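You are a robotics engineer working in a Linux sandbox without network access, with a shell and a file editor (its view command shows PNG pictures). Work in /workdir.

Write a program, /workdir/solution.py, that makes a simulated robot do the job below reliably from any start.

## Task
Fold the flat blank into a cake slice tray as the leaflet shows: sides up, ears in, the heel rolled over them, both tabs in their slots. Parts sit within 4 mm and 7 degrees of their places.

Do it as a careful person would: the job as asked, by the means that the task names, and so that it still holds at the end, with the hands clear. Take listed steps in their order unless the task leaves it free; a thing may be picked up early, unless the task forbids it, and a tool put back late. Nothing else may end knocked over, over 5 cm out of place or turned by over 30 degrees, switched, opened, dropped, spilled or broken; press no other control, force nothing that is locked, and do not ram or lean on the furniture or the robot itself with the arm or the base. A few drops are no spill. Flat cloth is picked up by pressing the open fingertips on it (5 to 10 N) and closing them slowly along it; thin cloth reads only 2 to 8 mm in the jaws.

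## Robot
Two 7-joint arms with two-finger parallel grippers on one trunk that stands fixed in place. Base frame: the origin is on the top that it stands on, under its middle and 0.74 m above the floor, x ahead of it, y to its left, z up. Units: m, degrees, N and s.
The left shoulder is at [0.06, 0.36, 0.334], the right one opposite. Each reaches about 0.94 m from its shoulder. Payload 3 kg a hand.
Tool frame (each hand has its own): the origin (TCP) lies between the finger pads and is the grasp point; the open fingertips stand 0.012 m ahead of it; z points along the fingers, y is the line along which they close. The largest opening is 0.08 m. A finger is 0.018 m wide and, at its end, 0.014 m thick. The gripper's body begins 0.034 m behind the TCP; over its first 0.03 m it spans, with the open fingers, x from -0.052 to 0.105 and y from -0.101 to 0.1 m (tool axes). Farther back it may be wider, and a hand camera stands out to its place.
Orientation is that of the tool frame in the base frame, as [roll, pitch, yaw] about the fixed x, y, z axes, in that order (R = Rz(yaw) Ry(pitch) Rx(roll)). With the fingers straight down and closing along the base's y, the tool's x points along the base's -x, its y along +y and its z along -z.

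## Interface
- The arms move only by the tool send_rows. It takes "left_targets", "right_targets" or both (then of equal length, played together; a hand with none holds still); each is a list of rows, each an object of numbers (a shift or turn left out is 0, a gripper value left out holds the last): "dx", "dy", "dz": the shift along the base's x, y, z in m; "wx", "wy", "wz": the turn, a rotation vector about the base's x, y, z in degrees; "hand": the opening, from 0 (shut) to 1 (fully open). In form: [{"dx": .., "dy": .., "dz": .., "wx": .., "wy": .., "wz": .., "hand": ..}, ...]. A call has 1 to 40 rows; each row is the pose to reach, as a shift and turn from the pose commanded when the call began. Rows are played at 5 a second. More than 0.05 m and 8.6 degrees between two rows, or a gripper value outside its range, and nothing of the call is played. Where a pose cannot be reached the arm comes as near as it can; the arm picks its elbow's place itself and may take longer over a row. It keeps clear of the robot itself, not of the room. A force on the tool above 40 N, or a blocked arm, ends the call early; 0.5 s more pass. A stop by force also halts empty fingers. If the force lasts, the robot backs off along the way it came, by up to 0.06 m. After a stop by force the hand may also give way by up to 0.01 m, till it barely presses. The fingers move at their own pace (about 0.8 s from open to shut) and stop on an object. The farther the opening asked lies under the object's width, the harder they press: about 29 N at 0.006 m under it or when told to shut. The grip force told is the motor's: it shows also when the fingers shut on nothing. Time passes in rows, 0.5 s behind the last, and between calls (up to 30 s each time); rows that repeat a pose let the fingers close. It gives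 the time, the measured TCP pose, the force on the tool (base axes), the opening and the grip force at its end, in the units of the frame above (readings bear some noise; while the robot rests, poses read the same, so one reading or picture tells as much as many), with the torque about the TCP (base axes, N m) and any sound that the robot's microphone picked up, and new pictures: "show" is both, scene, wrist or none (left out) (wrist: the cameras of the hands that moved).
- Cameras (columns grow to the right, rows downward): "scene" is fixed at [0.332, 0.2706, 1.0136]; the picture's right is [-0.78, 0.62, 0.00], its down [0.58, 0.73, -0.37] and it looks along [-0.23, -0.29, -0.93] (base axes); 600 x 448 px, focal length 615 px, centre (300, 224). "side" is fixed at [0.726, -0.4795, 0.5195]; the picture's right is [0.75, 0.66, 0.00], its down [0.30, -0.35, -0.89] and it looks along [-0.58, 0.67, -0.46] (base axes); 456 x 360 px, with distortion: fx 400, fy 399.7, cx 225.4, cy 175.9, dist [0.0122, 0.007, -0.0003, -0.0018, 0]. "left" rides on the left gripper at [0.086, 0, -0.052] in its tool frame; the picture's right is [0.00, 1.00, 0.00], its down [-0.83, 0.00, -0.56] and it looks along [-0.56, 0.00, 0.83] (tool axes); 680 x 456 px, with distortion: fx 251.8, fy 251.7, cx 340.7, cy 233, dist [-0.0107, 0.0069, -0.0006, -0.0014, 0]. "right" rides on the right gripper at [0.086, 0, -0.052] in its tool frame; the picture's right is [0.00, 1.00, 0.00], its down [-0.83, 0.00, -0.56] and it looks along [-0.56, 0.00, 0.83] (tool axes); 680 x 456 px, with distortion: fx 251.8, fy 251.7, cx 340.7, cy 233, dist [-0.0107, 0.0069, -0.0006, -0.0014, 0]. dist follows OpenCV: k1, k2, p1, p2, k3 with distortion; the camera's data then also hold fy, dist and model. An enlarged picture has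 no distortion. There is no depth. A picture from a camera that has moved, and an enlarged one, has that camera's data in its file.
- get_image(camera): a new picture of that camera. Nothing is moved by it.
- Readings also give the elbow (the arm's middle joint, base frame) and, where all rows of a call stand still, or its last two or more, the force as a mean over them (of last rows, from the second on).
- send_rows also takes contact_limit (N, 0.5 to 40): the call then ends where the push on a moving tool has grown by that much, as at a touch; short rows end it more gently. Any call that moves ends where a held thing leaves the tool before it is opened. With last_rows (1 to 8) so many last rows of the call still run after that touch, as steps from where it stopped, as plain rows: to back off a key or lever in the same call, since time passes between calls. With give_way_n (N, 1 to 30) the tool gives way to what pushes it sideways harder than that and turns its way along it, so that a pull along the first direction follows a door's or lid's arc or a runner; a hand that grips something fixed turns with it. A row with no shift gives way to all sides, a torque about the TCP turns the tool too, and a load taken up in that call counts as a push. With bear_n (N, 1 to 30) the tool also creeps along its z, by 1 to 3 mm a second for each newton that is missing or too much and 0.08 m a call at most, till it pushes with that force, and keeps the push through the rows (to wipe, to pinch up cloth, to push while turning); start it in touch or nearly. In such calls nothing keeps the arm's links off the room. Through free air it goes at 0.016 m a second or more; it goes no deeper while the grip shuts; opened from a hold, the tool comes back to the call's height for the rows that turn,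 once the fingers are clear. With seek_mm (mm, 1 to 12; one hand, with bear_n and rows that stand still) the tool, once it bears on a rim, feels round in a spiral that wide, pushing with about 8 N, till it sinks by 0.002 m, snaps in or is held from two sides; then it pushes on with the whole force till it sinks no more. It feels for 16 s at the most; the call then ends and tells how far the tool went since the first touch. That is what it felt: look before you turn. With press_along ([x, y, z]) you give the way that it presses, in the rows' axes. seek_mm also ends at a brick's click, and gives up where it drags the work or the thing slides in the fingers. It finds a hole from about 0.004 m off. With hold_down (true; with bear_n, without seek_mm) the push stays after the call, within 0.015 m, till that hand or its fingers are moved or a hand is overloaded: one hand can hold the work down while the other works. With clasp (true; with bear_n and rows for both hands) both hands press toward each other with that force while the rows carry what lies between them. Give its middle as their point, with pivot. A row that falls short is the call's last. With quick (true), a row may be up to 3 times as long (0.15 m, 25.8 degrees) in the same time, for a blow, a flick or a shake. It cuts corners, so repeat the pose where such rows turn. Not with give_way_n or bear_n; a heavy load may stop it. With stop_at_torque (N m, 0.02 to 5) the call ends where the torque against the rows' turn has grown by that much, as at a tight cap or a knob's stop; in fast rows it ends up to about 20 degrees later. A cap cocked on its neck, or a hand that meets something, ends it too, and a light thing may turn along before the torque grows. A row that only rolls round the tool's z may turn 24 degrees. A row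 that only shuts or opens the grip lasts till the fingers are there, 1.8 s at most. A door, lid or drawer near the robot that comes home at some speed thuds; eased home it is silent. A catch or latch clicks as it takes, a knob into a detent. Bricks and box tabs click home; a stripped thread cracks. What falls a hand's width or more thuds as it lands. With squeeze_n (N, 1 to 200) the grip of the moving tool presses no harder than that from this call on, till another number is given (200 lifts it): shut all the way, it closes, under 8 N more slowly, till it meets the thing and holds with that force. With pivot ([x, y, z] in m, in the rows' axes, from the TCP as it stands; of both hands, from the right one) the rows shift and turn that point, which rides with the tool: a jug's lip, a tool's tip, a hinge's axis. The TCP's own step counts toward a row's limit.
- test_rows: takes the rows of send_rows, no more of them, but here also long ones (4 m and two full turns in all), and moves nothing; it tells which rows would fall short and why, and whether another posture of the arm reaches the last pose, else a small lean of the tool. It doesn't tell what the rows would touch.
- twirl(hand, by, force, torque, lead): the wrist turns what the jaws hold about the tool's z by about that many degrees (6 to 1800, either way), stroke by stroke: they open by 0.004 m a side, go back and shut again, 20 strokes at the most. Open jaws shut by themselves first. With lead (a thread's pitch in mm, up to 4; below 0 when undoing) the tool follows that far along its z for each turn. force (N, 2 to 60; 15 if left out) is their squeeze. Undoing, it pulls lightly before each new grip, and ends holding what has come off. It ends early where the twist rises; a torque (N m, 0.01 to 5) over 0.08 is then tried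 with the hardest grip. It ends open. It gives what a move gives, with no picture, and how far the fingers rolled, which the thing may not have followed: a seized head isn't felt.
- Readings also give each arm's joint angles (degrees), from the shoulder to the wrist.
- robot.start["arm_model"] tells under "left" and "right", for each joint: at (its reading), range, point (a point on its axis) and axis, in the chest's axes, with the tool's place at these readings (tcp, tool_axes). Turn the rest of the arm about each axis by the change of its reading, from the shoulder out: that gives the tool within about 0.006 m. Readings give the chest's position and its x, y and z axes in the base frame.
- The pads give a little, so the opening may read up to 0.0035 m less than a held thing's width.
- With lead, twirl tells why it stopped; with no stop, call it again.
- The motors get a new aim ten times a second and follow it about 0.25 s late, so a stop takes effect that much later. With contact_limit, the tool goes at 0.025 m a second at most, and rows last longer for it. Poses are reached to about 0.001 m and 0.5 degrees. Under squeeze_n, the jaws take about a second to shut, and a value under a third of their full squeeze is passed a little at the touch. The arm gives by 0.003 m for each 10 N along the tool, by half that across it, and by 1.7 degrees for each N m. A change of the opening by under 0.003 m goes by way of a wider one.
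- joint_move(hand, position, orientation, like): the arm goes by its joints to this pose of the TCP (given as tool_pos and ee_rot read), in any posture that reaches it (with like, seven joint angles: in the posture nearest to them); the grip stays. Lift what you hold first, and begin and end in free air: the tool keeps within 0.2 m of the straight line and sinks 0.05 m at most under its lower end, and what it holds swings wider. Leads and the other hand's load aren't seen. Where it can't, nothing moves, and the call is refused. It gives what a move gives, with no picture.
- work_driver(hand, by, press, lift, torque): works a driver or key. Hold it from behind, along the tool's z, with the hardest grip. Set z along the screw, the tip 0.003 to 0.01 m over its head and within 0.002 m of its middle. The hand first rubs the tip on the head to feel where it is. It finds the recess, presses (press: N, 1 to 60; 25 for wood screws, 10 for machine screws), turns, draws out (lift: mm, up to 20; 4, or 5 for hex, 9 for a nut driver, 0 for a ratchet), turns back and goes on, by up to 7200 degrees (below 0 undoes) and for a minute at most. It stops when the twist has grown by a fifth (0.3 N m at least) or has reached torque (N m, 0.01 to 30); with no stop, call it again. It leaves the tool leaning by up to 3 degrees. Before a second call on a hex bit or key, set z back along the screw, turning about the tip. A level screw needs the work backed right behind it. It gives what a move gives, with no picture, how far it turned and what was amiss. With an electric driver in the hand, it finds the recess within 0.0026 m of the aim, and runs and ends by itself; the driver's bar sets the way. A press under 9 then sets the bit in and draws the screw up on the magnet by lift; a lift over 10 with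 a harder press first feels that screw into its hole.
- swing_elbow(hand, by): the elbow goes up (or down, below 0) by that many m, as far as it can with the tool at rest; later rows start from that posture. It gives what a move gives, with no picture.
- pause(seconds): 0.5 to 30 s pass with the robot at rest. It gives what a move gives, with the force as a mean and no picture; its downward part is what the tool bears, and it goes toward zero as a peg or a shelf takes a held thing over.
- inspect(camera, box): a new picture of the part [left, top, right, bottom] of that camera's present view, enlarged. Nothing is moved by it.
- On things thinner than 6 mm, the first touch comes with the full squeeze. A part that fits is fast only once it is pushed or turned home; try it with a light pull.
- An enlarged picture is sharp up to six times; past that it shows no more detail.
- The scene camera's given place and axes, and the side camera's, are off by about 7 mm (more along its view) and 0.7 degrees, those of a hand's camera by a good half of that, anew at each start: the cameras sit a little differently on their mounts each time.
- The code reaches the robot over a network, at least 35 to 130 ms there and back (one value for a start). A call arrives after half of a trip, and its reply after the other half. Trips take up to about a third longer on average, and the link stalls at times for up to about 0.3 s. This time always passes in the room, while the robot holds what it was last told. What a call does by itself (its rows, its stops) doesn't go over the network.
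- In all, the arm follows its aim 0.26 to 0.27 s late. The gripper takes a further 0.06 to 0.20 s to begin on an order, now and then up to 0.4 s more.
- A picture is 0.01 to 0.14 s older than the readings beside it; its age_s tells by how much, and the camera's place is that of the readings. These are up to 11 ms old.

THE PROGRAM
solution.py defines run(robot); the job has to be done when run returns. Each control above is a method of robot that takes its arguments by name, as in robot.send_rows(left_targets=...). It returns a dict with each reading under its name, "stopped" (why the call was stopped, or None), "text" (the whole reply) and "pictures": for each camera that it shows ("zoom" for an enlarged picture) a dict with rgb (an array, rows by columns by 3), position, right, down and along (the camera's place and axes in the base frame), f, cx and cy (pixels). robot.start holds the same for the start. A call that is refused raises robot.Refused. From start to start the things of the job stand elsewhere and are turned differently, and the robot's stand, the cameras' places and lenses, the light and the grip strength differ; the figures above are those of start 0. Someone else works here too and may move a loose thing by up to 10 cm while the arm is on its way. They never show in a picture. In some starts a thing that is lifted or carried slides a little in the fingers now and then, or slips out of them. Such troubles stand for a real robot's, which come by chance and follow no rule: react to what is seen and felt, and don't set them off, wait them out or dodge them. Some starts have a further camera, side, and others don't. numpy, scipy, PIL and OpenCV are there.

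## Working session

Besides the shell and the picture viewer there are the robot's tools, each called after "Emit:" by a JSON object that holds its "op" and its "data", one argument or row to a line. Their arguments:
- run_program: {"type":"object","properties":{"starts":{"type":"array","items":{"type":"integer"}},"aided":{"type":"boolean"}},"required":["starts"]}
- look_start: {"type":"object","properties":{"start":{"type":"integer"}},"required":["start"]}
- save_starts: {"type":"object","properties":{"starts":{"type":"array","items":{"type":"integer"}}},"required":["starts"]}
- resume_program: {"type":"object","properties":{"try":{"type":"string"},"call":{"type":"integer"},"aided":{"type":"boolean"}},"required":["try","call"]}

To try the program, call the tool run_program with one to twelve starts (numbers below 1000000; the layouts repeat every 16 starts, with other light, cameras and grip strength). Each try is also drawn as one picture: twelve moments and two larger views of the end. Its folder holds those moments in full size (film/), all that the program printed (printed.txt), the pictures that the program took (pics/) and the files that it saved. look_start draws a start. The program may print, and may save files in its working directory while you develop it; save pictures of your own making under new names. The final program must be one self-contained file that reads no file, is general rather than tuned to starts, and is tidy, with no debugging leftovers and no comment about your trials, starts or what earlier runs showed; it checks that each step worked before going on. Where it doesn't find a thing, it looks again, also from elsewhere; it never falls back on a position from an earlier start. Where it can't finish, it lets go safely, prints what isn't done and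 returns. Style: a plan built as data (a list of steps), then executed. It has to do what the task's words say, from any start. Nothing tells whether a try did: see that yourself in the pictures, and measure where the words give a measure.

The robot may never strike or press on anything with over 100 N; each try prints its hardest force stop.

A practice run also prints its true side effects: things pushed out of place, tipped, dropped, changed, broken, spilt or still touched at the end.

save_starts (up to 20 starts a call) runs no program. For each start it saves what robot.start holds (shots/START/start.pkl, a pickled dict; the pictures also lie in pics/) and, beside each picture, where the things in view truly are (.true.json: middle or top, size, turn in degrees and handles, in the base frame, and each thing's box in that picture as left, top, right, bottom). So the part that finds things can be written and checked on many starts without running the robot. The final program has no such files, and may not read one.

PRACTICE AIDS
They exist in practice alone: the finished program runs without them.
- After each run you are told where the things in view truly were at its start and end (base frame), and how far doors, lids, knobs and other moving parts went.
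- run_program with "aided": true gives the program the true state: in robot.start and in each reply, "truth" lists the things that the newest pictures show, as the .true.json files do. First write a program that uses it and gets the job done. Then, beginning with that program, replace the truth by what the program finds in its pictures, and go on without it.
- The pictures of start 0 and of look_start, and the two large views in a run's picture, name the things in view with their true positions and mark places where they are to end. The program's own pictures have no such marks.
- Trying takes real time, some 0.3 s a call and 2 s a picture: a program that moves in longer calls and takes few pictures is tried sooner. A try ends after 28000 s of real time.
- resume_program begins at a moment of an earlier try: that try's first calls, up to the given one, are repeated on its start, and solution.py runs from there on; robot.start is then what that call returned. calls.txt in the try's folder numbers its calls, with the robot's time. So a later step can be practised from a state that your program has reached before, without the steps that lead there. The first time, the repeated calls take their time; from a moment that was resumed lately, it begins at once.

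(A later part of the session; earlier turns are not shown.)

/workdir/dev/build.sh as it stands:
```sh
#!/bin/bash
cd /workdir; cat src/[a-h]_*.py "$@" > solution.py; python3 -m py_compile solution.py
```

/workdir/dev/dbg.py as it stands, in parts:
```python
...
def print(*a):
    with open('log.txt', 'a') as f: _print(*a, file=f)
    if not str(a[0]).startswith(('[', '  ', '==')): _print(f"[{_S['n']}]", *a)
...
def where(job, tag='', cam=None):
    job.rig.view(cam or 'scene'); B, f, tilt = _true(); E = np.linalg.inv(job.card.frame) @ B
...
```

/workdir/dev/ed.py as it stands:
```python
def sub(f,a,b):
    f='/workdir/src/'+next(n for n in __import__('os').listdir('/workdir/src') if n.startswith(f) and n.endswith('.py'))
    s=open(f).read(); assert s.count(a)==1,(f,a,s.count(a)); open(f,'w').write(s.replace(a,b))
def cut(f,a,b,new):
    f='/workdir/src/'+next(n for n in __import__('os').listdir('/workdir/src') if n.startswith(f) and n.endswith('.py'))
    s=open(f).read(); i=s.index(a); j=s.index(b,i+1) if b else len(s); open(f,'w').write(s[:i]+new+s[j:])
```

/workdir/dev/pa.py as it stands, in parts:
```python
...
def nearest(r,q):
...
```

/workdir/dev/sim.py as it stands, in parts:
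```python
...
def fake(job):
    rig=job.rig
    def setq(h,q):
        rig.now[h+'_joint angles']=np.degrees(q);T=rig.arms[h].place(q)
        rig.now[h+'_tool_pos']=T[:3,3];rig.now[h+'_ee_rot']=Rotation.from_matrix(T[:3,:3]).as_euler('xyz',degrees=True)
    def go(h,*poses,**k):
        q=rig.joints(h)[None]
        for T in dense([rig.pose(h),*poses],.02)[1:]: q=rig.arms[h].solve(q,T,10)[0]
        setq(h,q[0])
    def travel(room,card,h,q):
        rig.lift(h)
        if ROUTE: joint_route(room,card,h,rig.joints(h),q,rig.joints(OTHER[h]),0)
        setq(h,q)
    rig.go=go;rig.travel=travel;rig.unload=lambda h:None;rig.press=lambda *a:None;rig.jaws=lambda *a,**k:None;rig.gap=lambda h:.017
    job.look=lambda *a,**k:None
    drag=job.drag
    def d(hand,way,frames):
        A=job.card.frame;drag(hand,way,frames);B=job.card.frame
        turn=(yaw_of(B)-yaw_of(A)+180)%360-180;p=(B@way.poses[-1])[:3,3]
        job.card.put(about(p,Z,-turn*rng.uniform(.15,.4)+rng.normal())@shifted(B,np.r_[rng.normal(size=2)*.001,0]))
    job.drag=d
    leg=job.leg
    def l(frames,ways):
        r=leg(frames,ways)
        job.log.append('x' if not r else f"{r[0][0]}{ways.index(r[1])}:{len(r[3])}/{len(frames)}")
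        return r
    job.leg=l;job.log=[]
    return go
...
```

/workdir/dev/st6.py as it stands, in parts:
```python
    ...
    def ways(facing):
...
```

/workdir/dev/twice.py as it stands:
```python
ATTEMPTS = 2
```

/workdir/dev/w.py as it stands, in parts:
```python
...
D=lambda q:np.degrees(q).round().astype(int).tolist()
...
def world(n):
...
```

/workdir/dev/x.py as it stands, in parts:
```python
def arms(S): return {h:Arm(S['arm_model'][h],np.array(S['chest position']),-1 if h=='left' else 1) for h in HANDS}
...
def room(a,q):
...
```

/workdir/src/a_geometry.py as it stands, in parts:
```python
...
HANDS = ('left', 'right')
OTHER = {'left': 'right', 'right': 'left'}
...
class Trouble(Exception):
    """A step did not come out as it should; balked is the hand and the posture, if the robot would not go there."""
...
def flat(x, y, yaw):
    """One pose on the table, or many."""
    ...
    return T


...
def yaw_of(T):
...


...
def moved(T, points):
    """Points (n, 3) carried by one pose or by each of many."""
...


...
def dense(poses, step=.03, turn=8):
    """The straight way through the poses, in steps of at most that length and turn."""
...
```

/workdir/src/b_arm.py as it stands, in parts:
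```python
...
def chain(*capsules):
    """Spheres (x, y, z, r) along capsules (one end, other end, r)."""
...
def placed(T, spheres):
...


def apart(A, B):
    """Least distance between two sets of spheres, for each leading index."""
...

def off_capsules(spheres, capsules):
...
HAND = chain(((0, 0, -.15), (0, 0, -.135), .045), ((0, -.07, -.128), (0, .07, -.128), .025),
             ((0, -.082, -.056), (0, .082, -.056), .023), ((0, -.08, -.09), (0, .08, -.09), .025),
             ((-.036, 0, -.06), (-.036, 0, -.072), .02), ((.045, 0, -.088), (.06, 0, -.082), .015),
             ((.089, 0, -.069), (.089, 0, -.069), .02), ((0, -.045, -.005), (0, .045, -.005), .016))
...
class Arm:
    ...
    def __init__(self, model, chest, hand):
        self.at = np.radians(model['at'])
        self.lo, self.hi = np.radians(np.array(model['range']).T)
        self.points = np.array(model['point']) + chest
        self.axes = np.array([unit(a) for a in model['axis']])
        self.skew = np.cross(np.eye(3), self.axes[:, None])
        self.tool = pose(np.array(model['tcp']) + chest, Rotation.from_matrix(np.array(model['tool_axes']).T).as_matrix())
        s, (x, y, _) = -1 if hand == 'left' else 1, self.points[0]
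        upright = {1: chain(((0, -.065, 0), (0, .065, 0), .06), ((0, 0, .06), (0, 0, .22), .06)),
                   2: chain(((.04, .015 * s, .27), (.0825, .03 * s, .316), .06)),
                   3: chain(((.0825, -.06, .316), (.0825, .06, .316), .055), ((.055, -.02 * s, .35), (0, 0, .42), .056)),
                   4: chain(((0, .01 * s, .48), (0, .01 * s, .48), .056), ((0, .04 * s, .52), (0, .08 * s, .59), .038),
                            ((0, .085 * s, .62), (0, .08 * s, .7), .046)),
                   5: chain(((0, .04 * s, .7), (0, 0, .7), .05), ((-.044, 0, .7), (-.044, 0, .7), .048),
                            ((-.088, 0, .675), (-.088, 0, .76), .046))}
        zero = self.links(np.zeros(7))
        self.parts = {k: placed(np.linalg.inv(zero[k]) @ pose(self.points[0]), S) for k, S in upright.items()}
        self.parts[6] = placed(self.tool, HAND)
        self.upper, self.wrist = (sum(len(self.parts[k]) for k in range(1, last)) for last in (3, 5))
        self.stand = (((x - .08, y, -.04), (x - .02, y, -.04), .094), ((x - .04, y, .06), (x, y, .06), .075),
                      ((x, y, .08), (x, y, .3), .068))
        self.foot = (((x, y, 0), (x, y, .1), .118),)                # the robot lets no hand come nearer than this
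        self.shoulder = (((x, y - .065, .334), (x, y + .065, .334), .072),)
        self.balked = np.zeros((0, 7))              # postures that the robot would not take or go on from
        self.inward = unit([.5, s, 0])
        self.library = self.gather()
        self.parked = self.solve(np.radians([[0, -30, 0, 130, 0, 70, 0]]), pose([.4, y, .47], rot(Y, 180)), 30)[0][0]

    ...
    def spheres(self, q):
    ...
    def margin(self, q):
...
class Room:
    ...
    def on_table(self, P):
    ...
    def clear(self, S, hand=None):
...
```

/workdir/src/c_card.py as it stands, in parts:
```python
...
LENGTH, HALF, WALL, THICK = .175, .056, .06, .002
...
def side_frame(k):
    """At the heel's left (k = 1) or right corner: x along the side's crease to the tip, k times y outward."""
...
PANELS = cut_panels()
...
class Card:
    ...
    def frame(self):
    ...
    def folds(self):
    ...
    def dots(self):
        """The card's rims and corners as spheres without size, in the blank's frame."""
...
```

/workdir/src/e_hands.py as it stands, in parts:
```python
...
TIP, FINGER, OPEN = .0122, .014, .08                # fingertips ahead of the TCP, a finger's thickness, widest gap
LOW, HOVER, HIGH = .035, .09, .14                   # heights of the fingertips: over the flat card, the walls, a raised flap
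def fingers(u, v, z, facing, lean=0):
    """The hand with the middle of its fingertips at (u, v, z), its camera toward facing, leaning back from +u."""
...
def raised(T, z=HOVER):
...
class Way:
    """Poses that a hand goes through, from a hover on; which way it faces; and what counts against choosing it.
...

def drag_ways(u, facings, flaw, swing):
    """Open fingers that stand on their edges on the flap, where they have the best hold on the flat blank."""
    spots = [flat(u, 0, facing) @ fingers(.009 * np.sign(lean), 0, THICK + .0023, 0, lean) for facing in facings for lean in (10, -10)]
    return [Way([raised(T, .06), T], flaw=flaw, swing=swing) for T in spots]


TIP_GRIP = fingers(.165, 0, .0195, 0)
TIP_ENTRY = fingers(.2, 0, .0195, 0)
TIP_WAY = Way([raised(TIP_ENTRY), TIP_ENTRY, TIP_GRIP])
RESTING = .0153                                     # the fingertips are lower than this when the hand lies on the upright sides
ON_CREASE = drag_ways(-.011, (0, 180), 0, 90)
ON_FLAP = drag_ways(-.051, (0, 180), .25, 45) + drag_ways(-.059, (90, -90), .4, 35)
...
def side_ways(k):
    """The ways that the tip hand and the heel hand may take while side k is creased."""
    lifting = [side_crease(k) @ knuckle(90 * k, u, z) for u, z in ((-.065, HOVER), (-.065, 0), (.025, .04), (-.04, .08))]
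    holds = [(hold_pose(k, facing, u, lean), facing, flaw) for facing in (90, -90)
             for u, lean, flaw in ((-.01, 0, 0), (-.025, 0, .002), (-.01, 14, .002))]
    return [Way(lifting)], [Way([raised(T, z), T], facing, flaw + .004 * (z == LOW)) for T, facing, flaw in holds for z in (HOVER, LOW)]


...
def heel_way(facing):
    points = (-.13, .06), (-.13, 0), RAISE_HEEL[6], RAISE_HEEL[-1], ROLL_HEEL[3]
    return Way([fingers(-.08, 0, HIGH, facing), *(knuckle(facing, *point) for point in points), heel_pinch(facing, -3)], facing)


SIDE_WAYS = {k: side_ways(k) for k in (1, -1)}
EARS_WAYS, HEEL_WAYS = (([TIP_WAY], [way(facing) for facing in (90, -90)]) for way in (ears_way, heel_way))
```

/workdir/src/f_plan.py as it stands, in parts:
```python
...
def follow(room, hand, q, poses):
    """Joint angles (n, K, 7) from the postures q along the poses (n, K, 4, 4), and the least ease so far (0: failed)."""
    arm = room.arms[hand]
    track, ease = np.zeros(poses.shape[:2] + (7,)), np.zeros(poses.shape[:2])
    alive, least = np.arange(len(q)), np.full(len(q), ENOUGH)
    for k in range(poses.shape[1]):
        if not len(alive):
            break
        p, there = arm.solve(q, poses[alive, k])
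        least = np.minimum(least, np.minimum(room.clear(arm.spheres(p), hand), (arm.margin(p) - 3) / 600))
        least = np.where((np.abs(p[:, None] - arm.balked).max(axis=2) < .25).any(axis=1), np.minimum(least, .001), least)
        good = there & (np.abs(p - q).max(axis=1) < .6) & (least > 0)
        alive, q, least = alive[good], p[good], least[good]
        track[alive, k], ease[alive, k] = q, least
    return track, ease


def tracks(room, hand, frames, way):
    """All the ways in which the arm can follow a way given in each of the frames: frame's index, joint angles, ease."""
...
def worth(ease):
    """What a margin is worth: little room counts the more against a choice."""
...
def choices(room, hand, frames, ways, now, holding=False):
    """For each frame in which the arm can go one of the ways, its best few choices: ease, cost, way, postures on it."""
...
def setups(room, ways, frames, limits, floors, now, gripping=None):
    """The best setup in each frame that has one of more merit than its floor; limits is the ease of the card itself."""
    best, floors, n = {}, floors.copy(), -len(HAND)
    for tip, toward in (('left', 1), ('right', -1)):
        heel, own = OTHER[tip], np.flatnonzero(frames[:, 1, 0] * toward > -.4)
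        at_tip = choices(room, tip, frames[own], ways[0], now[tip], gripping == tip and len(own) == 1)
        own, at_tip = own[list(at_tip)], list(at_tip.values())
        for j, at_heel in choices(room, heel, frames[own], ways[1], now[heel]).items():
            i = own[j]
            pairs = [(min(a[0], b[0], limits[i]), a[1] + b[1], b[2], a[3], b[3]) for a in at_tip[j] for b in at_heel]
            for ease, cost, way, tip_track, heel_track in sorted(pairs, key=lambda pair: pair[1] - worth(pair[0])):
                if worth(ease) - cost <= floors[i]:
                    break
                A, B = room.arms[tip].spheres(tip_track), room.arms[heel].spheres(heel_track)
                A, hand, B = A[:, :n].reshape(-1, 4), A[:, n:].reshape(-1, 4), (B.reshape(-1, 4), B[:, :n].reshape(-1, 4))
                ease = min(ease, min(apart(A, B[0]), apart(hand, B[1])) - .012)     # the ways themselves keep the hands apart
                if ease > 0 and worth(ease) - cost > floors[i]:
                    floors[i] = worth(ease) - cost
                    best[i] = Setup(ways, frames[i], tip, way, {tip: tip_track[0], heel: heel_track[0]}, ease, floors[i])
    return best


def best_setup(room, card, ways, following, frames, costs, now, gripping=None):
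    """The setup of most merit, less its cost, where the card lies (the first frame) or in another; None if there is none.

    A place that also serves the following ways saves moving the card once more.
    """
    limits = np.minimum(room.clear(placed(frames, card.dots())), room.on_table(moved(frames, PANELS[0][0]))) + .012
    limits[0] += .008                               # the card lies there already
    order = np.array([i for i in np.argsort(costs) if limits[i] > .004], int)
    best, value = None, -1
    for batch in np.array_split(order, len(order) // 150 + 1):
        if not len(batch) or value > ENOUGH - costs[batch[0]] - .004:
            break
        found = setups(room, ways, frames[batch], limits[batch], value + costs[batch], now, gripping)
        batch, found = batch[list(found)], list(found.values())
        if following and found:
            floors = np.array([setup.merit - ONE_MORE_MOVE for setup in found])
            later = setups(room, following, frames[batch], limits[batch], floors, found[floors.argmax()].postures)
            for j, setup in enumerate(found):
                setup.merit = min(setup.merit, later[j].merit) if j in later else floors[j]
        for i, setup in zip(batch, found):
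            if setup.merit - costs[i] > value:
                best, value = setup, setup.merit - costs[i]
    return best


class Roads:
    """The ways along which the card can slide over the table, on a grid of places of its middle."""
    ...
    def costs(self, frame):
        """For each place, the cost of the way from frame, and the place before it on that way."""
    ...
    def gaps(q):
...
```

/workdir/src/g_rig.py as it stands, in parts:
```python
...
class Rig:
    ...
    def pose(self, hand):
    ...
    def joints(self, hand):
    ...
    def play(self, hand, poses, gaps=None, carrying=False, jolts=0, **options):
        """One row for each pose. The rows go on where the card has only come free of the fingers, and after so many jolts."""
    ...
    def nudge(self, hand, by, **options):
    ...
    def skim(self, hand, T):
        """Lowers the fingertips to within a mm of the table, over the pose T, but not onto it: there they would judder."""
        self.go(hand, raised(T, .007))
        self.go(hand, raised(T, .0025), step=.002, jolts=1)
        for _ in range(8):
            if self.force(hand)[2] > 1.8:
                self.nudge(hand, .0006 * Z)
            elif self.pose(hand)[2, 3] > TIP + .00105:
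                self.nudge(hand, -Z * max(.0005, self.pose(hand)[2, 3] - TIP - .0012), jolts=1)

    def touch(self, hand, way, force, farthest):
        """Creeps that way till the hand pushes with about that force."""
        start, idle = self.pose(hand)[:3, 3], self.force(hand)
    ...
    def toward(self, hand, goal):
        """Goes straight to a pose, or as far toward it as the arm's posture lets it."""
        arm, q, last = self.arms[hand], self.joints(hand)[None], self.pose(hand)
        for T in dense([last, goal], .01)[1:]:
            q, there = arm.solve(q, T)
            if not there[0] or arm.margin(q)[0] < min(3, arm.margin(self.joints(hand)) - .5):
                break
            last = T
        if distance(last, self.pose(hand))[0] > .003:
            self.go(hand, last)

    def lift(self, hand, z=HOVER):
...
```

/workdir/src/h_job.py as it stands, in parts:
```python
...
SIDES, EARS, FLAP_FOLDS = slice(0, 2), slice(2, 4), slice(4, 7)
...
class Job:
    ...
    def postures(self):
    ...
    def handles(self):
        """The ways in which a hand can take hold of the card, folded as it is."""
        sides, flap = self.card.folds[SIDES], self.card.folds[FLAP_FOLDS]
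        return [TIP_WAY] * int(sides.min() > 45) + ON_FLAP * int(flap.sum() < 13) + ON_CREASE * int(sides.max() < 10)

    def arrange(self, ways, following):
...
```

View /workdir/view/a.png

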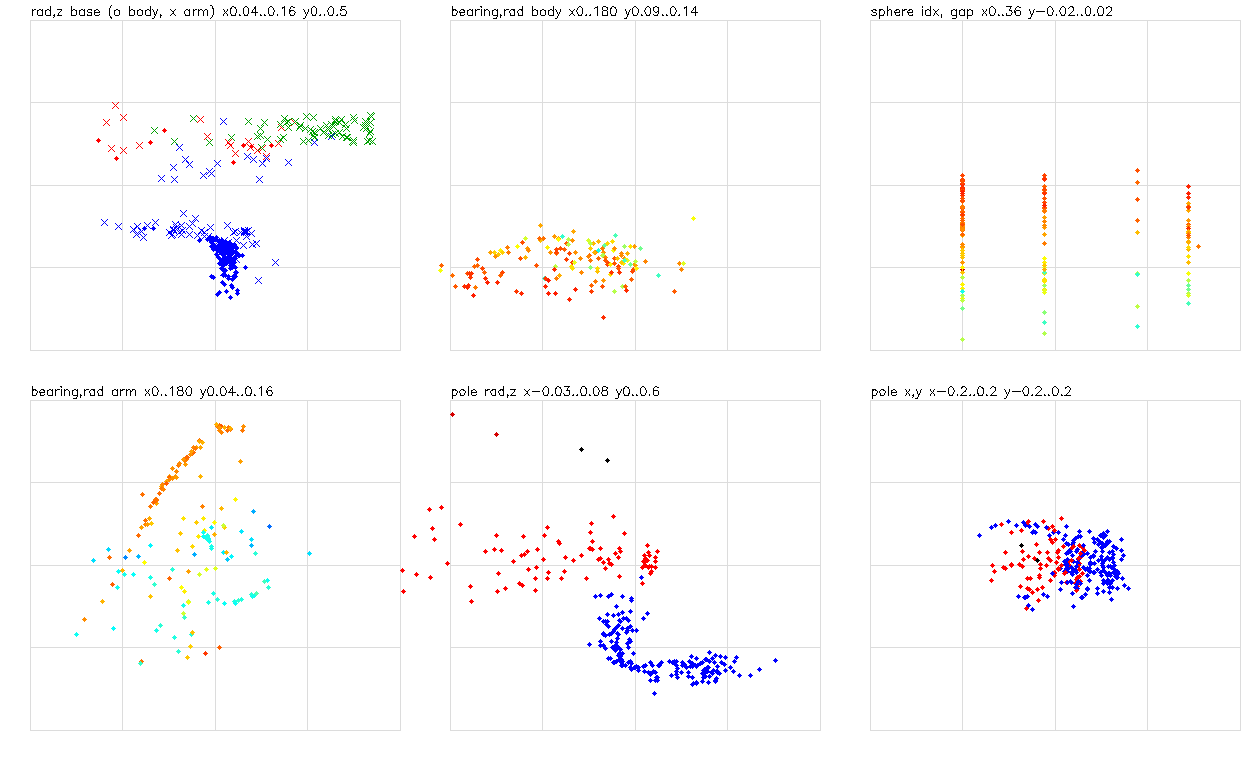

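```bash
cd /workdir; cat > /tmp/pa3.py <<'EOF'
exec(open('/workdir/dev/pa.py').read().split("if __name__")[0])
A=[];B=[]
for r in recs:
    if 'meet' not in r['why']: continue
    n=nearest(r,r['q']);s=1 if r['hand']=='left' else -1
    if n[0][1] in('othfoot','othsh') and not n[0][2].startswith('4'):
        S=r['arms'][r['hand']].spheres(r['q']).copy();S[:,:2]-=r['arms'][OTHER[r['hand']]].points[0][:2];S[:,1]*=s
        (B if 'body' in r['why'] else A).append(S)
A=np.array(A);B=np.array(B)
def st(S,c): g=off_capsules(S,c)*1000; return np.percentile(g,[0,10,50,90,97,100]).round()
for top in (.1,.12,.135,.15):
    print('foot top',top,st(B,(((0,0,0),(0,0,top),.11),)),st(B,(((0,0,0),(0,0,top),.11),((-.1,0,.06),(0,0,.06),.11))))
for h in (.065,.08,.095):
  for r in (.065,.072,.08):
    print('sh',h,r,[st(A,(((0,-h,.334),(0,h,.334),r),((0,0,.08),(0,0,.3),c),((0,0,0),(0,0,.135),.112))) for c in (.068,.085)])
for h,z in ((.08,.32),(.08,.31),(.07,.31),(.07,.3)):
    print('low',h,z,[st(A,(((0,-h,z),(0,h,z),r),((0,0,.08),(0,0,.3),.068),((0,0,0),(0,0,.135),.112))) for r in (.072,.08)])
EOF
python3 /tmp/pa3.py
```

```text
foot top 0.1 [-11.  -5.   3.   8.   9.  10.] [-11.  -5.   3.   8.   9.  10.]
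foot top 0.12 [-14.  -7.  -3.  -0.   1.   2.] [-14.  -7.  -3.  -0.   1.   2.]
foot top 0.135 [-21.  -8.  -5.  -3.  -2.  -0.] [-21.  -8.  -5.  -3.  -2.  -0.]
foot top 0.15 [-27. -10.  -7.  -4.  -3.  -0.] [-27. -10.  -7.  -4.  -3.  -0.]
sh 0.065 0.065 [array([-29., -18.,   3.,  14.,  19.,  23.]), array([-29., -18.,   2.,  14.,  19.,  23.])]
sh 0.065 0.072 [array([-29., -19.,  -1.,  10.,  14.,  16.]), array([-29., -19.,  -1.,  10.,  14.,  16.])]
sh 0.065 0.08 [array([-33., -19.,  -6.,   5.,   7.,   8.]), array([-33., -19.,  -7.,   5.,   7.,   8.])]
sh 0.08 0.065 [array([-29., -19.,  -4.,   6.,   7.,  10.]), array([-29., -19.,  -4.,   5.,   7.,  10.])]
sh 0.08 0.072 [array([-34., -21.,  -9.,   1.,   3.,   4.]), array([-34., -21.,  -9.,   1.,   3.,   4.])]
sh 0.08 0.08 [array([-42., -26., -16.,  -6.,  -4.,  -4.]), array([-42., -26., -16.,  -6.,  -4.,  -4.])]
sh 0.095 0.065 [array([-33., -24., -14.,  -5.,  -2.,   6.]), array([-33., -24., -14.,  -5.,  -2.,  -1.])]
sh 0.095 0.072 [array([-40., -28., -20., -10.,  -9.,  -1.]), array([-40., -28., -20., -10.,  -9.,  -6.])]
sh 0.095 0.08 [array([-48., -32., -28., -18., -17.,  -9.]), array([-48., -32., -28., -18., -17., -10.])]
low 0.08 0.32 [array([-43., -27., -10.,  -0.,   4.,   5.]), array([-51., -33., -16.,  -6.,  -3.,  -3.])]
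low 0.08 0.31 [array([-49., -31., -10.,  -1.,   3.,   4.]), array([-57., -39., -17.,  -7.,  -4.,  -3.])]
low 0.07 0.31 [array([-42., -27.,  -5.,   6.,   9.,  10.]), array([-50., -30., -10.,   1.,   4.,   5.])]
low 0.07 0.3 [array([-45., -29.,  -5.,   5.,   9.,  10.]), array([-53., -36., -11.,   1.,   4.,   5.])]
```

```bash
cd /workdir; cat > /tmp/e2.py <<'EOF'
exec(open('/workdir/dev/ed.py').read())
sub('b','''        self.foot = (((x, y, 0), (x, y, .1), .118),)                # the robot lets no hand come nearer than this
        self.shoulder = (((x, y - .065, .334), (x, y + .065, .334), .072),)
''','''        self.foot = (((x, y, 0), (x, y, .12), .111), ((x - .1, y, .06), (x, y, .06), .11))     # no hand is let in here
        self.shoulder = (((x, y - .08, .334), (x, y + .08, .334), .074),)
''')
sub('b','chain(((0, -.065, 0), (0, .065, 0), .06), ((0, 0, .06)','chain(((0, -.078, 0), (0, .078, 0), .06), ((0, 0, .06)')
EOF
python3 /tmp/e2.py; cat > /tmp/h.py <<'EOF'
exec(open('/tmp/b.py').read().split("if __name__")[0])
job=world(int(sys.argv[1]));room=job.room;job.card.folds[:4]=90
roads=Roads(room,job.card,[TIP_GRIP]);frames=roads.frames
lim=np.minimum(room.clear(placed(frames,job.card.dots())),room.on_table(moved(frames,PANELS[0][0])))+.012
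frames=frames[(lim>.004)&(frames[:,1,0]<.4)]
n=-len(HAND);now=job.postures()
T=choices(room,'right',frames,HEEL_WAYS[0],now['right']);own=np.array(list(T));H=choices(room,'left',frames[own],HEEL_WAYS[1],now['left'])
rows=[]
for j,hs in H.items():
    for a in T[own[j]][:4]:
        for b in hs[:4]:
            A,B=room.arms['right'].spheres(a[3]),room.arms['left'].spheres(b[3])
            A,hand,Bf,Ba=A[:,:n].reshape(-1,4),A[:,n:].reshape(-1,4),B.reshape(-1,4),B[:,:n].reshape(-1,4)
            aa=min(apart(A,Bf),apart(hand,Ba))-.012
            rows.append((min(a[0],b[0],aa),a[0],b[0],aa,own[j],b[2].facing,a[3],b[3]))
rows.sort(key=lambda r:-r[0]);seen=set()
print(len(T),len(H),len(rows))
for r in rows:
    if r[4] in seen: continue
    seen.add(r[4]);F=frames[r[4]]
    gl=np.array(room.gaps(room.arms['left'].spheres(r[7]),'left')).min(1)*1000;gr=np.array(room.gaps(room.arms['right'].spheres(r[6]),'right')).min(1)*1000
    print((np.array(r[:4])*1000).round().astype(int),F[:2,3],round(yaw_of(F)),r[5],'T',D(r[6][-1]),gr.round(),room.arms['right'].margin(r[6]).min().round(),'H',D(r[7][-1]),gl.round(),room.arms['left'].margin(r[7]).min().round())
    if len(seen)>13: break
EOF
(python3 /tmp/h.py 3 > /tmp/h3.txt 2>&1 & python3 /tmp/h.py 8 > /tmp/h8.txt 2>&1; wait); cat /tmp/h3.txt /tmp/h8.txt
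```

```text
2426 459 4367
[ 5  6 20  5] [ 0.325 -0.01 ] -100 -90 T [66, 27, -39, 148, -121, -20, 72] [47. 98. 89.] 7.0 H [20, 25, 30, 141, -38, 24, 73] [ 30.  30. 102.] 15.0
[ 5  8 20  5] [ 0.325 -0.07 ] -100 -90 T [56, 23, -43, 158, -107, -16, 43] [60. 68. 49.] 8.0 H [27, 30, 28, 131, -34, 28, 74] [ 31.  75. 146.] 22.0
[ 5  7 14  5] [ 0.345 -0.13 ] -100 -90 T [40, 22, -40, 158, -109, -15, 31] [94.  8. 42.] 7.0 H [29, 37, 30, 118, -35, 36, 74] [ 14.  81. 171.] 33.0
[ 5  7 14  5] [ 0.345 -0.11 ] -100 -90 T [45, 23, -41, 156, -110, -16, 38] [77. 28. 48.] 7.0 H [28, 35, 29, 122, -35, 34, 74] [ 14.  79. 173.] 30.0
[ 5 10 20  5] [ 0.325 -0.09 ] -100 -90 T [48, 21, -39, 160, -106, -14, 37] [73. 48. 39.] 9.0 H [28, 32, 29, 128, -35, 30, 75] [ 31.  78. 150.] 25.0
[4 7 8 4] [0.34 0.03] -90 -90 T [11, 17, 17, 158, -43, 7, -19] [ 7. 69. 94.] 7.0 H [29, 20, 17, 146, -25, 19, 69] [38. 58. 83.] 8.0
[4 7 5 4] [0.34 0.05] -90 -90 T [21, 18, 13, 157, -33, 7, -25] [  7.  79. 109.] 9.0 H [33, 18, 12, 149, -20, 17, 64] [38. 42. 73.] 6.0
[ 4  8 20  4] [ 0.3  -0.09] -90 90 T [48, 21, -39, 159, -108, -14, 29] [62. 45. 39.] 8.0 H [73, 26, -10, 132, 8, 25, -123] [ 33.  81. 124.] 17.0
[ 4  6 11  4] [ 0.245 -0.094] -60 90 T [43, 25, -28, 146, -135, -16, 33] [21. 72. 79.] 6.0 H [42, 27, 23, 135, -24, 25, -66] [107.  69.  44.] 9.0
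[4 5 9 4] [ 0.205 -0.134] -60 90 T [24, 15, -23, 164, -102, -6, -16] [70. 28. 28.] 6.0 H [25, 39, 45, 127, -48, 36, -44] [142.  53.  11.] 20.0
[ 4  7 20  4] [ 0.355 -0.09 ] -80 -90 T [-7, 16, 14, 161, -46, 5, -48] [12.  9. 93.] 7.0 H [97, 37, -38, 124, 39, 35, 41] [46. 94. 78.] 24.0
[ 4  5 20  4] [ 0.355 -0.11 ] -80 -90 T [0, 15, 6, 163, -34, 3, -60] [32. 17. 95.] 6.0 H [98, 40, -38, 120, 40, 37, 42] [46. 97. 67.] 27.0
[4 9 7 4] [ 0.23  -0.112] -70 90 T [32, 17, -28, 163, -105, -8, 1] [67. 35. 29.] 8.0 H [3, 56, 63, 127, -70, 52, -46] [116.   8.  49.] 19.0
[ 4 10 20  4] [ 0.35  -0.112] -70 -90 T [-5, 17, 12, 159, -35, 6, -69] [ 11.  10. 117.] 11.0 H [98, 39, -38, 120, 39, 37, 52] [44. 95. 70.] 24.0
1713 124 913
[ 4 10  9  4] [ 0.285 -0.01 ] -100 -90 T [72, 24, -43, 157, -108, -17, 61] [190.  94.  56.] 9.0 H [38, 20, 17, 146, -25, 19, 68] [188.  77.  85.] 9.0
[4 8 4 4] [0.285 0.01 ] -100 -90 T [68, 24, -33, 150, -127, -16, 84] [189.  93.  64.] 8.0 H [128, 38, -58, 144, 65, 34, 4] [184.   4.  31.] 7.0
[4 6 7 4] [ 0.174 -0.185] -30 90 T [7, 22, 24, 149, 139, -13, 99] [221.   8.  82.] 7.0 H [19, 55, 58, 118, -63, 50, -4] [50. 85.  7.] 38.0
[ 4  9 12  4] [ 0.28 -0.05] -90 -90 T [60, 22, -42, 159, -106, -15, 37] [189.  87.  42.] 8.0 H [21, 28, 36, 138, -41, 27, 92] [194.  77.  89.] 10.0
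[ 4 11  6  4] [ 0.28 -0.03] -90 90 T [56, 23, -32, 152, -126, -14, 63] [189.  92.  55.] 10.0 H [24, 25, 32, 142, -38, 24, -92] [197.  75.  76.] 7.0
[4 9 5 4] [ 0.275 -0.05 ] -80 90 T [51, 24, -32, 150, -128, -16, 51] [189.  74.  61.] 8.0 H [74, 22, -10, 141, 8, 21, -113] [181.  59.  97.] 6.0
[4 8 7 4] [ 0.255 -0.07 ] -80 90 T [51, 20, -38, 160, -107, -13, 23] [190.  69.  34.] 8.0 H [74, 23, -7, 139, 6, 22, -108] [180.  62.  89.] 7.0
[ 4  6 11  4] [ 0.245 -0.094] -60 90 T [43, 25, -28, 146, -135, -16, 33] [189.  39.  79.] 6.0 H [42, 27, 23, 135, -24, 25, -66] [180.  69.  44.] 9.0
[ 4 10 10  4] [ 0.275 -0.07 ] -80 -90 T [46, 23, -31, 152, -127, -14, 45] [189.  68.  52.] 9.0 H [73, 23, -8, 137, 7, 22, 69] [181.  67.  72.] 9.0
[4 6 7 4] [ 0.27  -0.072] -70 90 T [45, 25, -29, 145, -135, -17, 45] [189.  45.  80.] 7.0 H [51, 24, 11, 137, -13, 23, -87] [180.  64.  88.] 7.0
[4 9 5 4] [ 0.25  -0.072] -70 90 T [45, 23, -27, 149, -134, -15, 44] [189.  65.  61.] 8.0 H [47, 24, 17, 139, -19, 23, -80] [180.  60.  78.] 6.0
[ 4 11 15  4] [ 0.275 -0.09 ] -80 -90 T [40, 21, -30, 153, -126, -13, 39] [189.  48.  45.] 10.0 H [72, 25, -6, 134, 5, 24, 71] [181.  75.  69.] 12.0
[ 4 11 20  4] [ 0.275 -0.11 ] -80 -90 T [34, 20, -28, 155, -125, -12, 33] [189.  28.  39.] 9.0 H [89, 29, -21, 130, 21, 28, 61] [180.  81.  65.] 15.0
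[ 4  7 13  4] [ 0.27  -0.092] -70 -90 T [41, 24, -28, 147, -135, -16, 40] [189.  46.  73.] 7.0 H [51, 26, 12, 134, -13, 25, 95] [180.  73.  40.] 11.0
```

```bash
cd /workdir; cat > /tmp/e3.py <<'EOF'
exec(open('/workdir/dev/ed.py').read())
sub('f','''                ease = min(ease, min(apart(A, B[0]), apart(hand, B[1])) - .012)     # the ways themselves keep the hands apart
                if ease > 0 and worth(ease) - cost > floors[i]:
                    floors[i] = worth(ease) - cost
''','''                between = min(apart(A, B[0]), apart(hand, B[1]))    # the ways themselves keep the hands apart
                cost += max(.025 - between, 0)
                if between > .013 and ease > 0 and worth(ease) - cost > floors[i]:
                    floors[i] = worth(ease) - cost
''')
sub('f','''        least = np.where((np.abs(p[:, None] - arm.balked).max(axis=2) < .25).any(axis=1), np.minimum(least, .001), least)
''','''        least = np.minimum(least, (np.abs(p[:, None] - arm.balked).max(axis=2).min(axis=1, initial=np.inf) - .06) / 50)
''')
sub('e','points = (-.13, .06), (-.13, 0), RAISE','points = (-.136, .06), (-.136, 0), RAISE')
sub('g','''                self.nudge(hand, -Z * max(.0005, self.pose(hand)[2, 3] - TIP - .0012), jolts=1)
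''','''                self.nudge(hand, -Z * max(.0005, self.pose(hand)[2, 3] - TIP - .0012), jolts=1)
        if self.pose(hand)[2, 3] > TIP + THICK:
            raise Trouble(f'the {hand} hand does not get down to the table', (hand, self.joints(hand)))
''')
sub('g','''        """Goes straight to a pose, or as far toward it as the arm's posture lets it."""''','''        """Goes straight to a pose, or as far toward it as the arm can."""''')
sub('g','''            self.go(hand, last)
''','''            self.play(hand, dense([self.pose(hand), last], .025)[1:])
''')
EOF
python3 /tmp/e3.py; (python3 dev/sim.py 2 3 > /tmp/s2.txt 2>&1 & python3 dev/sim.py 14 8 > /tmp/s14.txt 2>&1; wait); cat /tmp/s2.txt /tmp/s14.txt
```

```text
2 L ease 8 merit -10 [-0.001 -0.162  3.32 ] left 90 |  t 20
2 R TROUBLE no hand can move the card from where it lies [-0.001 -0.162  3.32 ] x x x x x x x x x x x x x x x x x x x x x x x x x x x x x x x x x x x x x x x x x x x x x x x x x x x
Traceback (most recent call last):
  File "<string>", line 18, in call
AttributeError: 'R' object has no attribute 'send_rows'

During handling of the above exception, another exception occurred:

Traceback (most recent call last):
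  File "/workdir/dev/sim.py", line 45, in <module>
    for n in sys.argv[1:]: sim(int(n))
                           ~~~^^^^^^^^
  File "/workdir/dev/sim.py", line 38, in sim
    try: job.take_stations(ways,foll)
         ~~~~~~~~~~~~~~~~~^^^^^^^^^^^
  File "<string>", line 334, in take_stations
  File "<string>", line 312, in arrange
  File "<string>", line 288, in move_on
  File "/workdir/dev/sim.py", line 20, in d
    A=job.card.frame;drag(hand,way,frames);B=job.card.frame
                     ~~~~^^^^^^^^^^^^^^^^^
  File "<string>", line 251, in drag
  File "<string>", line 127, in lift
  File "<string>", line 122, in toward
  File "<string>", line 48, in play
  File "<string>", line 19, in call
AttributeError: 'R' object has no attribute 'Refused'
Traceback (most recent call last):
  File "<string>", line 18, in call
AttributeError: 'R' object has no attribute 'send_rows'

During handling of the above exception, another exception occurred:

Traceback (most recent call last):
  File "/workdir/dev/sim.py", line 45, in <module>
    for n in sys.argv[1:]: sim(int(n))
                           ~~~^^^^^^^^
  File "/workdir/dev/sim.py", line 38, in sim
    try: job.take_stations(ways,foll)
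         ~~~~~~~~~~~~~~~~~^^^^^^^^^^^
  File "<string>", line 334, in take_stations
  File "<string>", line 312, in arrange
  File "<string>", line 288, in move_on
  File "/workdir/dev/sim.py", line 20, in d
    A=job.card.frame;drag(hand,way,frames);B=job.card.frame
                     ~~~~^^^^^^^^^^^^^^^^^
  File "<string>", line 251, in drag
  File "<string>", line 127, in lift
  File "<string>", line 122, in toward
  File "<string>", line 48, in play
  File "<string>", line 19, in call
AttributeError: 'R' object has no attribute 'Refused'
```

```bash
cd /workdir; cat > /tmp/e4.py <<'EOF'
exec(open('/workdir/dev/ed.py').read())
cut('e','def drag_ways(','TIP_GRIP =','''def drag_ways(spot, facings, flaw, swing):
    """Open fingers that stand on their edges on a flat panel; on the floor of the tray they would slip."""
    poses = [spot @ flat(0, 0, facing) @ fingers(.009 * np.sign(lean), 0, THICK + .0023, 0, lean) for facing in facings for lean in (10, -10)]
    return [Way([raised(T, .06), T], flaw=flaw, swing=swing) for T in poses]


''')
cut('e','ON_CREASE =','TAB =','''ON_CREASE = drag_ways(pose(-.011 * X), (0, 180), 0, 90)
ON_FLAP = drag_ways(pose(-.051 * X), (0, 180), .25, 45) + drag_ways(pose(-.059 * X), (90, -90), .4, 35)
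ON_SIDE = {k: drag_ways(side_frame(k) @ pose([.09, k * .022, 0]), (90, -90), .4, 35) for k in (1, -1)}
''')
sub('h','''        sides, flap = self.card.folds[SIDES], self.card.folds[FLAP_FOLDS]
        return [TIP_WAY] * int(sides.min() > 45) + ON_FLAP * int(flap.sum() < 13) + ON_CREASE * int(sides.max() < 10)
''','''        (left, right), flap = self.card.folds[SIDES], self.card.folds[FLAP_FOLDS].sum()
        usable = [([TIP_WAY], min(left, right) > 45), (ON_FLAP, flap < 13), (ON_CREASE, max(left, right) < 10),
                  (ON_SIDE[1], left < 10), (ON_SIDE[-1], right < 10)]
        return [way for ways, there in usable if there for way in ways]
''')
EOF
python3 /tmp/e4.py; sed -i 's/    rig.go=go;/    rig.play=lambda h,p,*a,**k:go(h,*p);rig.go=go;/' dev/sim.py
cat > /tmp/l2c.py <<'EOF'
exec(open('/workdir/dev/w.py').read())
for n in (2,14):
  job=world(n)
  for i,way in enumerate(job.handles()):
    for h in HANDS:
        o,tr,e=tracks(job.room,h,job.card.frame[None],way.poses)
        if len(e): print(n,i,h,round(e.max()*1000),D(tr[e.argmax(),-1]))
EOF
python3 /tmp/l2c.py; (python3 dev/sim.py 2 3 > /tmp/s2.txt 2>&1 & python3 dev/sim.py 14 8 > /tmp/s14.txt 2>&1; wait); cat /tmp/s2.txt /tmp/s14.txt
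```

```text
2 12 left 15 [21, 56, 60, 130, -70, 56, 28]
2 12 right 15 [63, 19, 10, 156, -151, 5, -32]
2 13 left 14 [59, 31, 17, 139, -56, 4, 24]
2 13 right 3 [97, 30, -21, 144, -148, -21, -29]
2 14 left 17 [59, 31, 17, 139, -56, 4, -156]
2 14 right 1 [-3, 37, 59, 165, -82, 35, 62]
2 15 left 20 [21, 56, 60, 130, -70, 56, -152]
2 15 right 15 [122, 21, -22, 157, 148, 6, -121]
14 0 left 20 [117, 37, -37, 131, 70, 32, 56]
14 1 left 20 [117, 37, -35, 133, 30, 24, 92]
14 1 right 20 [104, 24, -24, 154, 140, 3, -91]
14 2 left 20 [13, 55, 59, 127, -78, 56, -19]
14 2 right 20 [104, 24, -24, 154, 140, 3, 89]
14 3 left 20 [3, 62, 60, 130, -78, 41, -27]
14 3 right 1 [68, 31, -16, 140, -149, -23, -11]
14 4 left 20 [7, 55, 58, 132, -93, 42, -102]
14 4 right 7 [97, 33, -37, 142, -146, -19, 86]
14 5 left 20 [8, 59, 61, 126, -66, 55, -122]
14 5 right 20 [24, 25, 15, 152, -126, -4, 39]
14 6 left 20 [8, 59, 61, 126, -66, 55, 58]
14 6 right 20 [24, 25, 15, 152, -126, -4, -141]
14 7 left 20 [7, 55, 58, 132, -93, 42, 78]
14 7 right 7 [97, 33, -37, 142, -146, -19, -94]
14 8 left 20 [102, 32, -18, 130, 55, 23, 68]
14 8 right 7 [36, 30, 35, 148, 142, -18, -108]
14 9 left 10 [109, 34, -26, 131, 14, 24, 108]
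14 9 right 15 [111, 23, -27, 157, 152, 4, -99]
14 10 left 20 [19, 56, 59, 124, -77, 57, -17]
14 10 right 15 [111, 23, -27, 157, 152, 4, 81]
14 11 left 20 [9, 62, 60, 128, -78, 41, -23]
14 11 right 7 [36, 30, 35, 148, 142, -18, 72]
14 16 left 9 [30, 56, 57, 127, -88, 49, -69]
14 16 right 9 [125, 26, -34, 156, -143, -11, 94]
14 17 right 6 [39, 23, 31, 162, -155, 5, 81]
14 18 right 6 [39, 23, 31, 162, -155, 5, -99]
14 19 left 9 [19, 77, 70, 127, -101, 70, 109]
14 19 right 9 [125, 26, -34, 156, -143, -11, -86]
2 L ease 8 merit -10 [-0.001 -0.162  3.32 ] left 90 |  t 28
2 R TROUBLE no hand can move the card from where it lies [-0.001 -0.162  3.32 ] x x x x x x x x x x x x x x x x x x x x x x x x x x x x x x x x x x x x x x x x x x x x x x x x x x x
3 L ease 20 merit 13 [  0.27   -0.229 111.104] left -90 | l8:13/13 l8:4/4 l8:2/2 t 81
3 R ease 20 merit 15 [  0.27   -0.229 111.104] left -90 |  t 0
3 ears ease 11 merit 2 [ 0.225 -0.086 60.005] left -90 | l0:13/13 t 58
3 heel ease 11 merit -6 [  0.325   0.051 100.001] left 90 |  t 63
14 L ease 16 merit 4 [  0.249  -0.29  111.551] left -90 | l8:15/16 l7:8/11 l7:8/8 t 39
14 R ease 19 merit 11 [  0.209  -0.168 109.756] left -90 | r10:11/11 t 22
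14 ears ease 9 merit -1 [  0.253  -0.129 -65.333] right -90 | l2:10/16 l2:9/16 l2:6/16 l6:7/16 l6:8/16 l1:9/11 l1:6/6 t 26
14 heel ease 20 merit 9 [  0.253  -0.129 -65.333] right 90 |  t 0
8 L ease 20 merit 13 [ 0.255 -0.189 82.923] left -90 | l8:12/12 l8:3/3 t 86
8 R ease 20 merit 15 [ 0.255 -0.189 82.923] left -90 |  t 0
8 ears ease 11 merit 3 [ 0.225 -0.086 60.   ] left -90 | l0:8/8 t 44
8 heel ease 11 merit -2 [  0.25   -0.132 -69.982] right 90 |  t 37
```

```bash
cd /workdir; cat > /tmp/l2d.py <<'EOF'
exec(open('/workdir/dev/w.py').read())
job=world(2);room=job.room
for h in HANDS: job.rig.now[h+'_joint angles']=np.degrees(job.rig.arms[h].parked)
roads=Roads(room,job.card,[w.poses[-1] for w in job.handles()]);c=roads.costs(job.card.frame)[0]
frames=roads.frames
cl=room.clear(placed(frames,job.card.dots()))
lim=np.minimum(cl,room.on_table(moved(frames,PANELS[0][0])))+.012
print('nearest roomy',[(g,c[lim>g].min().round(2)) for g in (.01,.015,.02,.025,.03)])
i=np.flatnonzero((lim>.004)&(c<3.0));print(len(i))
L=setups(room,SIDE_WAYS[1],frames[i],lim[i],np.full(len(i),-.01),job.postures())
R=setups(room,SIDE_WAYS[-1],frames[i],lim[i],np.full(len(i),-.01),job.postures())
rows=sorted(set(L)|set(R),key=lambda j:c[i[j]]);bl=br=bb=-1
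for j in rows:
    l=L[j].merit if j in L else -1;r=R[j].merit if j in R else -1
    if l>bl or r>br or min(l,r)>bb:
        print(f'{c[i[j]]:.2f}',frames[i[j]][:2,3],round(yaw_of(frames[i[j]])),f'lim {lim[i[j]]*1000:.0f} L {l*1000:.0f} R {r*1000:.0f}');bl,br,bb=max(l,bl),max(r,br),max(bb,min(l,r))
EOF
python3 /tmp/l2d.py
```

```text
nearest roomy [(0.01, np.float64(0.07)), (0.015, np.float64(0.16)), (0.02, np.float64(0.34)), (0.025, np.float64(0.59)), (0.03, np.float64(2.05))]
2925
0.13 [-0.01  -0.165] 10 lim 4 L -10 R -1000
0.21 [-0.05  -0.165] 10 lim 6 L -7 R -1000
0.60 [ 0.054 -0.155] 30 lim 11 L 2 R -1000
2.22 [0.155 0.03 ] 80 lim 6 L -1000 R -7
2.39 [0.205 0.25 ] -100 lim 12 L -1000 R 1
2.41 [0.054 0.155] -30 lim 11 L -1000 R 2
2.44 [0.235 0.266] -120 lim 26 L -2 R 2
2.44 [0.239 0.263] -130 lim 32 L 4 R -1000
2.46 [0.259 0.263] -130 lim 34 L 10 R -1000
2.47 [0.255 0.266] -120 lim 26 L -1000 R 6
2.47 [0.259 0.243] -130 lim 23 L 11 R -7
2.52 [0.25  0.288] -110 lim 21 L -1000 R 12
2.53 [0.283 0.239] -140 lim 19 L 12 R -1000
```

```bash
cd /workdir; cat > /tmp/e5.py <<'EOF'
exec(open('/workdir/dev/ed.py').read())
sub('e','''    """The ways that the tip hand and the heel hand may take while side k is creased."""''','''    """The ways that the tip hand and the heel hand may take while side k is creased, and the handles that are left then."""''')
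sub('e','''    return [Way(lifting)], [Way([raised(T, z), T], facing, flaw + .004 * (z == LOW)) for T, facing, flaw in holds for z in (HOVER, LOW)]
''','''    holding = [Way([raised(T, z), T], facing, flaw + .004 * (z == LOW)) for T, facing, flaw in holds for z in (HOVER, LOW)]
    return [Way(lifting)], holding, ON_FLAP + (ON_SIDE[-1] if k == 1 else [TIP_WAY])
''')
sub('e','''(([TIP_WAY], [way(facing) for facing in (90, -90)]) for way''','''(([TIP_WAY], [way(facing) for facing in (90, -90)], []) for way''')
sub('f','''    A place that also serves the following ways saves moving the card once more.
    """
''','''    A place that also serves the following ways saves moving the card once more; one where no hand can move it is a trap.
    """
    def trap(frame):
        return ways[2] and not any((tracks(room, hand, frame[None], way.poses)[2] > .003).any() for way in ways[2] for hand in HANDS)

''')
sub('f','''            if setup.merit - costs[i] > value:
''','''            if setup.merit - costs[i] > value and not trap(setup.frame):
''')
EOF
python3 /tmp/e5.py; (python3 dev/sim.py 2  > /tmp/s2.txt 2>&1 & SEED=1 python3 dev/sim.py 2 > /tmp/s14.txt 2>&1; wait); cat /tmp/s2.txt /tmp/s14.txt; dev/build.sh dev/dbg.py dev/twice.py
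```

```text
2 L ease 11 merit -4 [ 0.053 -0.151 27.757] left 90 | l15:6/6 l18:2/2 t 30
2 R ease 18 merit 10 [   0.255    0.288 -105.887] right 90 | r9:7/16 r9:7/16 l1:9/16 l9:16/16 r9:8/11 r5:5/5 t 31
2 ears ease 9 merit -5 [  0.173   0.07  -83.749] right 90 | r6:13/16 r2:5/5 t 21
2 heel ease 3 merit -15 [ 0.176  0.2   26.341] left -90 | r2:6/16 r0:3/16 r8:7/15 r8:9/12 r8:5/5 t 28
2 L ease 12 merit -4 [ 0.054 -0.151 27.973] left 90 | l15:6/6 l18:3/3 t 29
2 R ease 19 merit 11 [   0.256    0.288 -106.64 ] right 90 | r9:7/16 r9:7/16 l1:10/16 l9:16/16 r9:8/11 r5:4/4 t 31
2 ears ease 8 merit -5 [  0.175   0.07  -80.001] right -90 | r6:13/16 r2:5/5 l0:2/2 t 22
2 heel ease 3 merit -16 [ 0.174  0.205 30.   ] left -90 | r2:6/16 r0:3/16 r8:8/15 r8:7/9 r0:4/4 t 28
```

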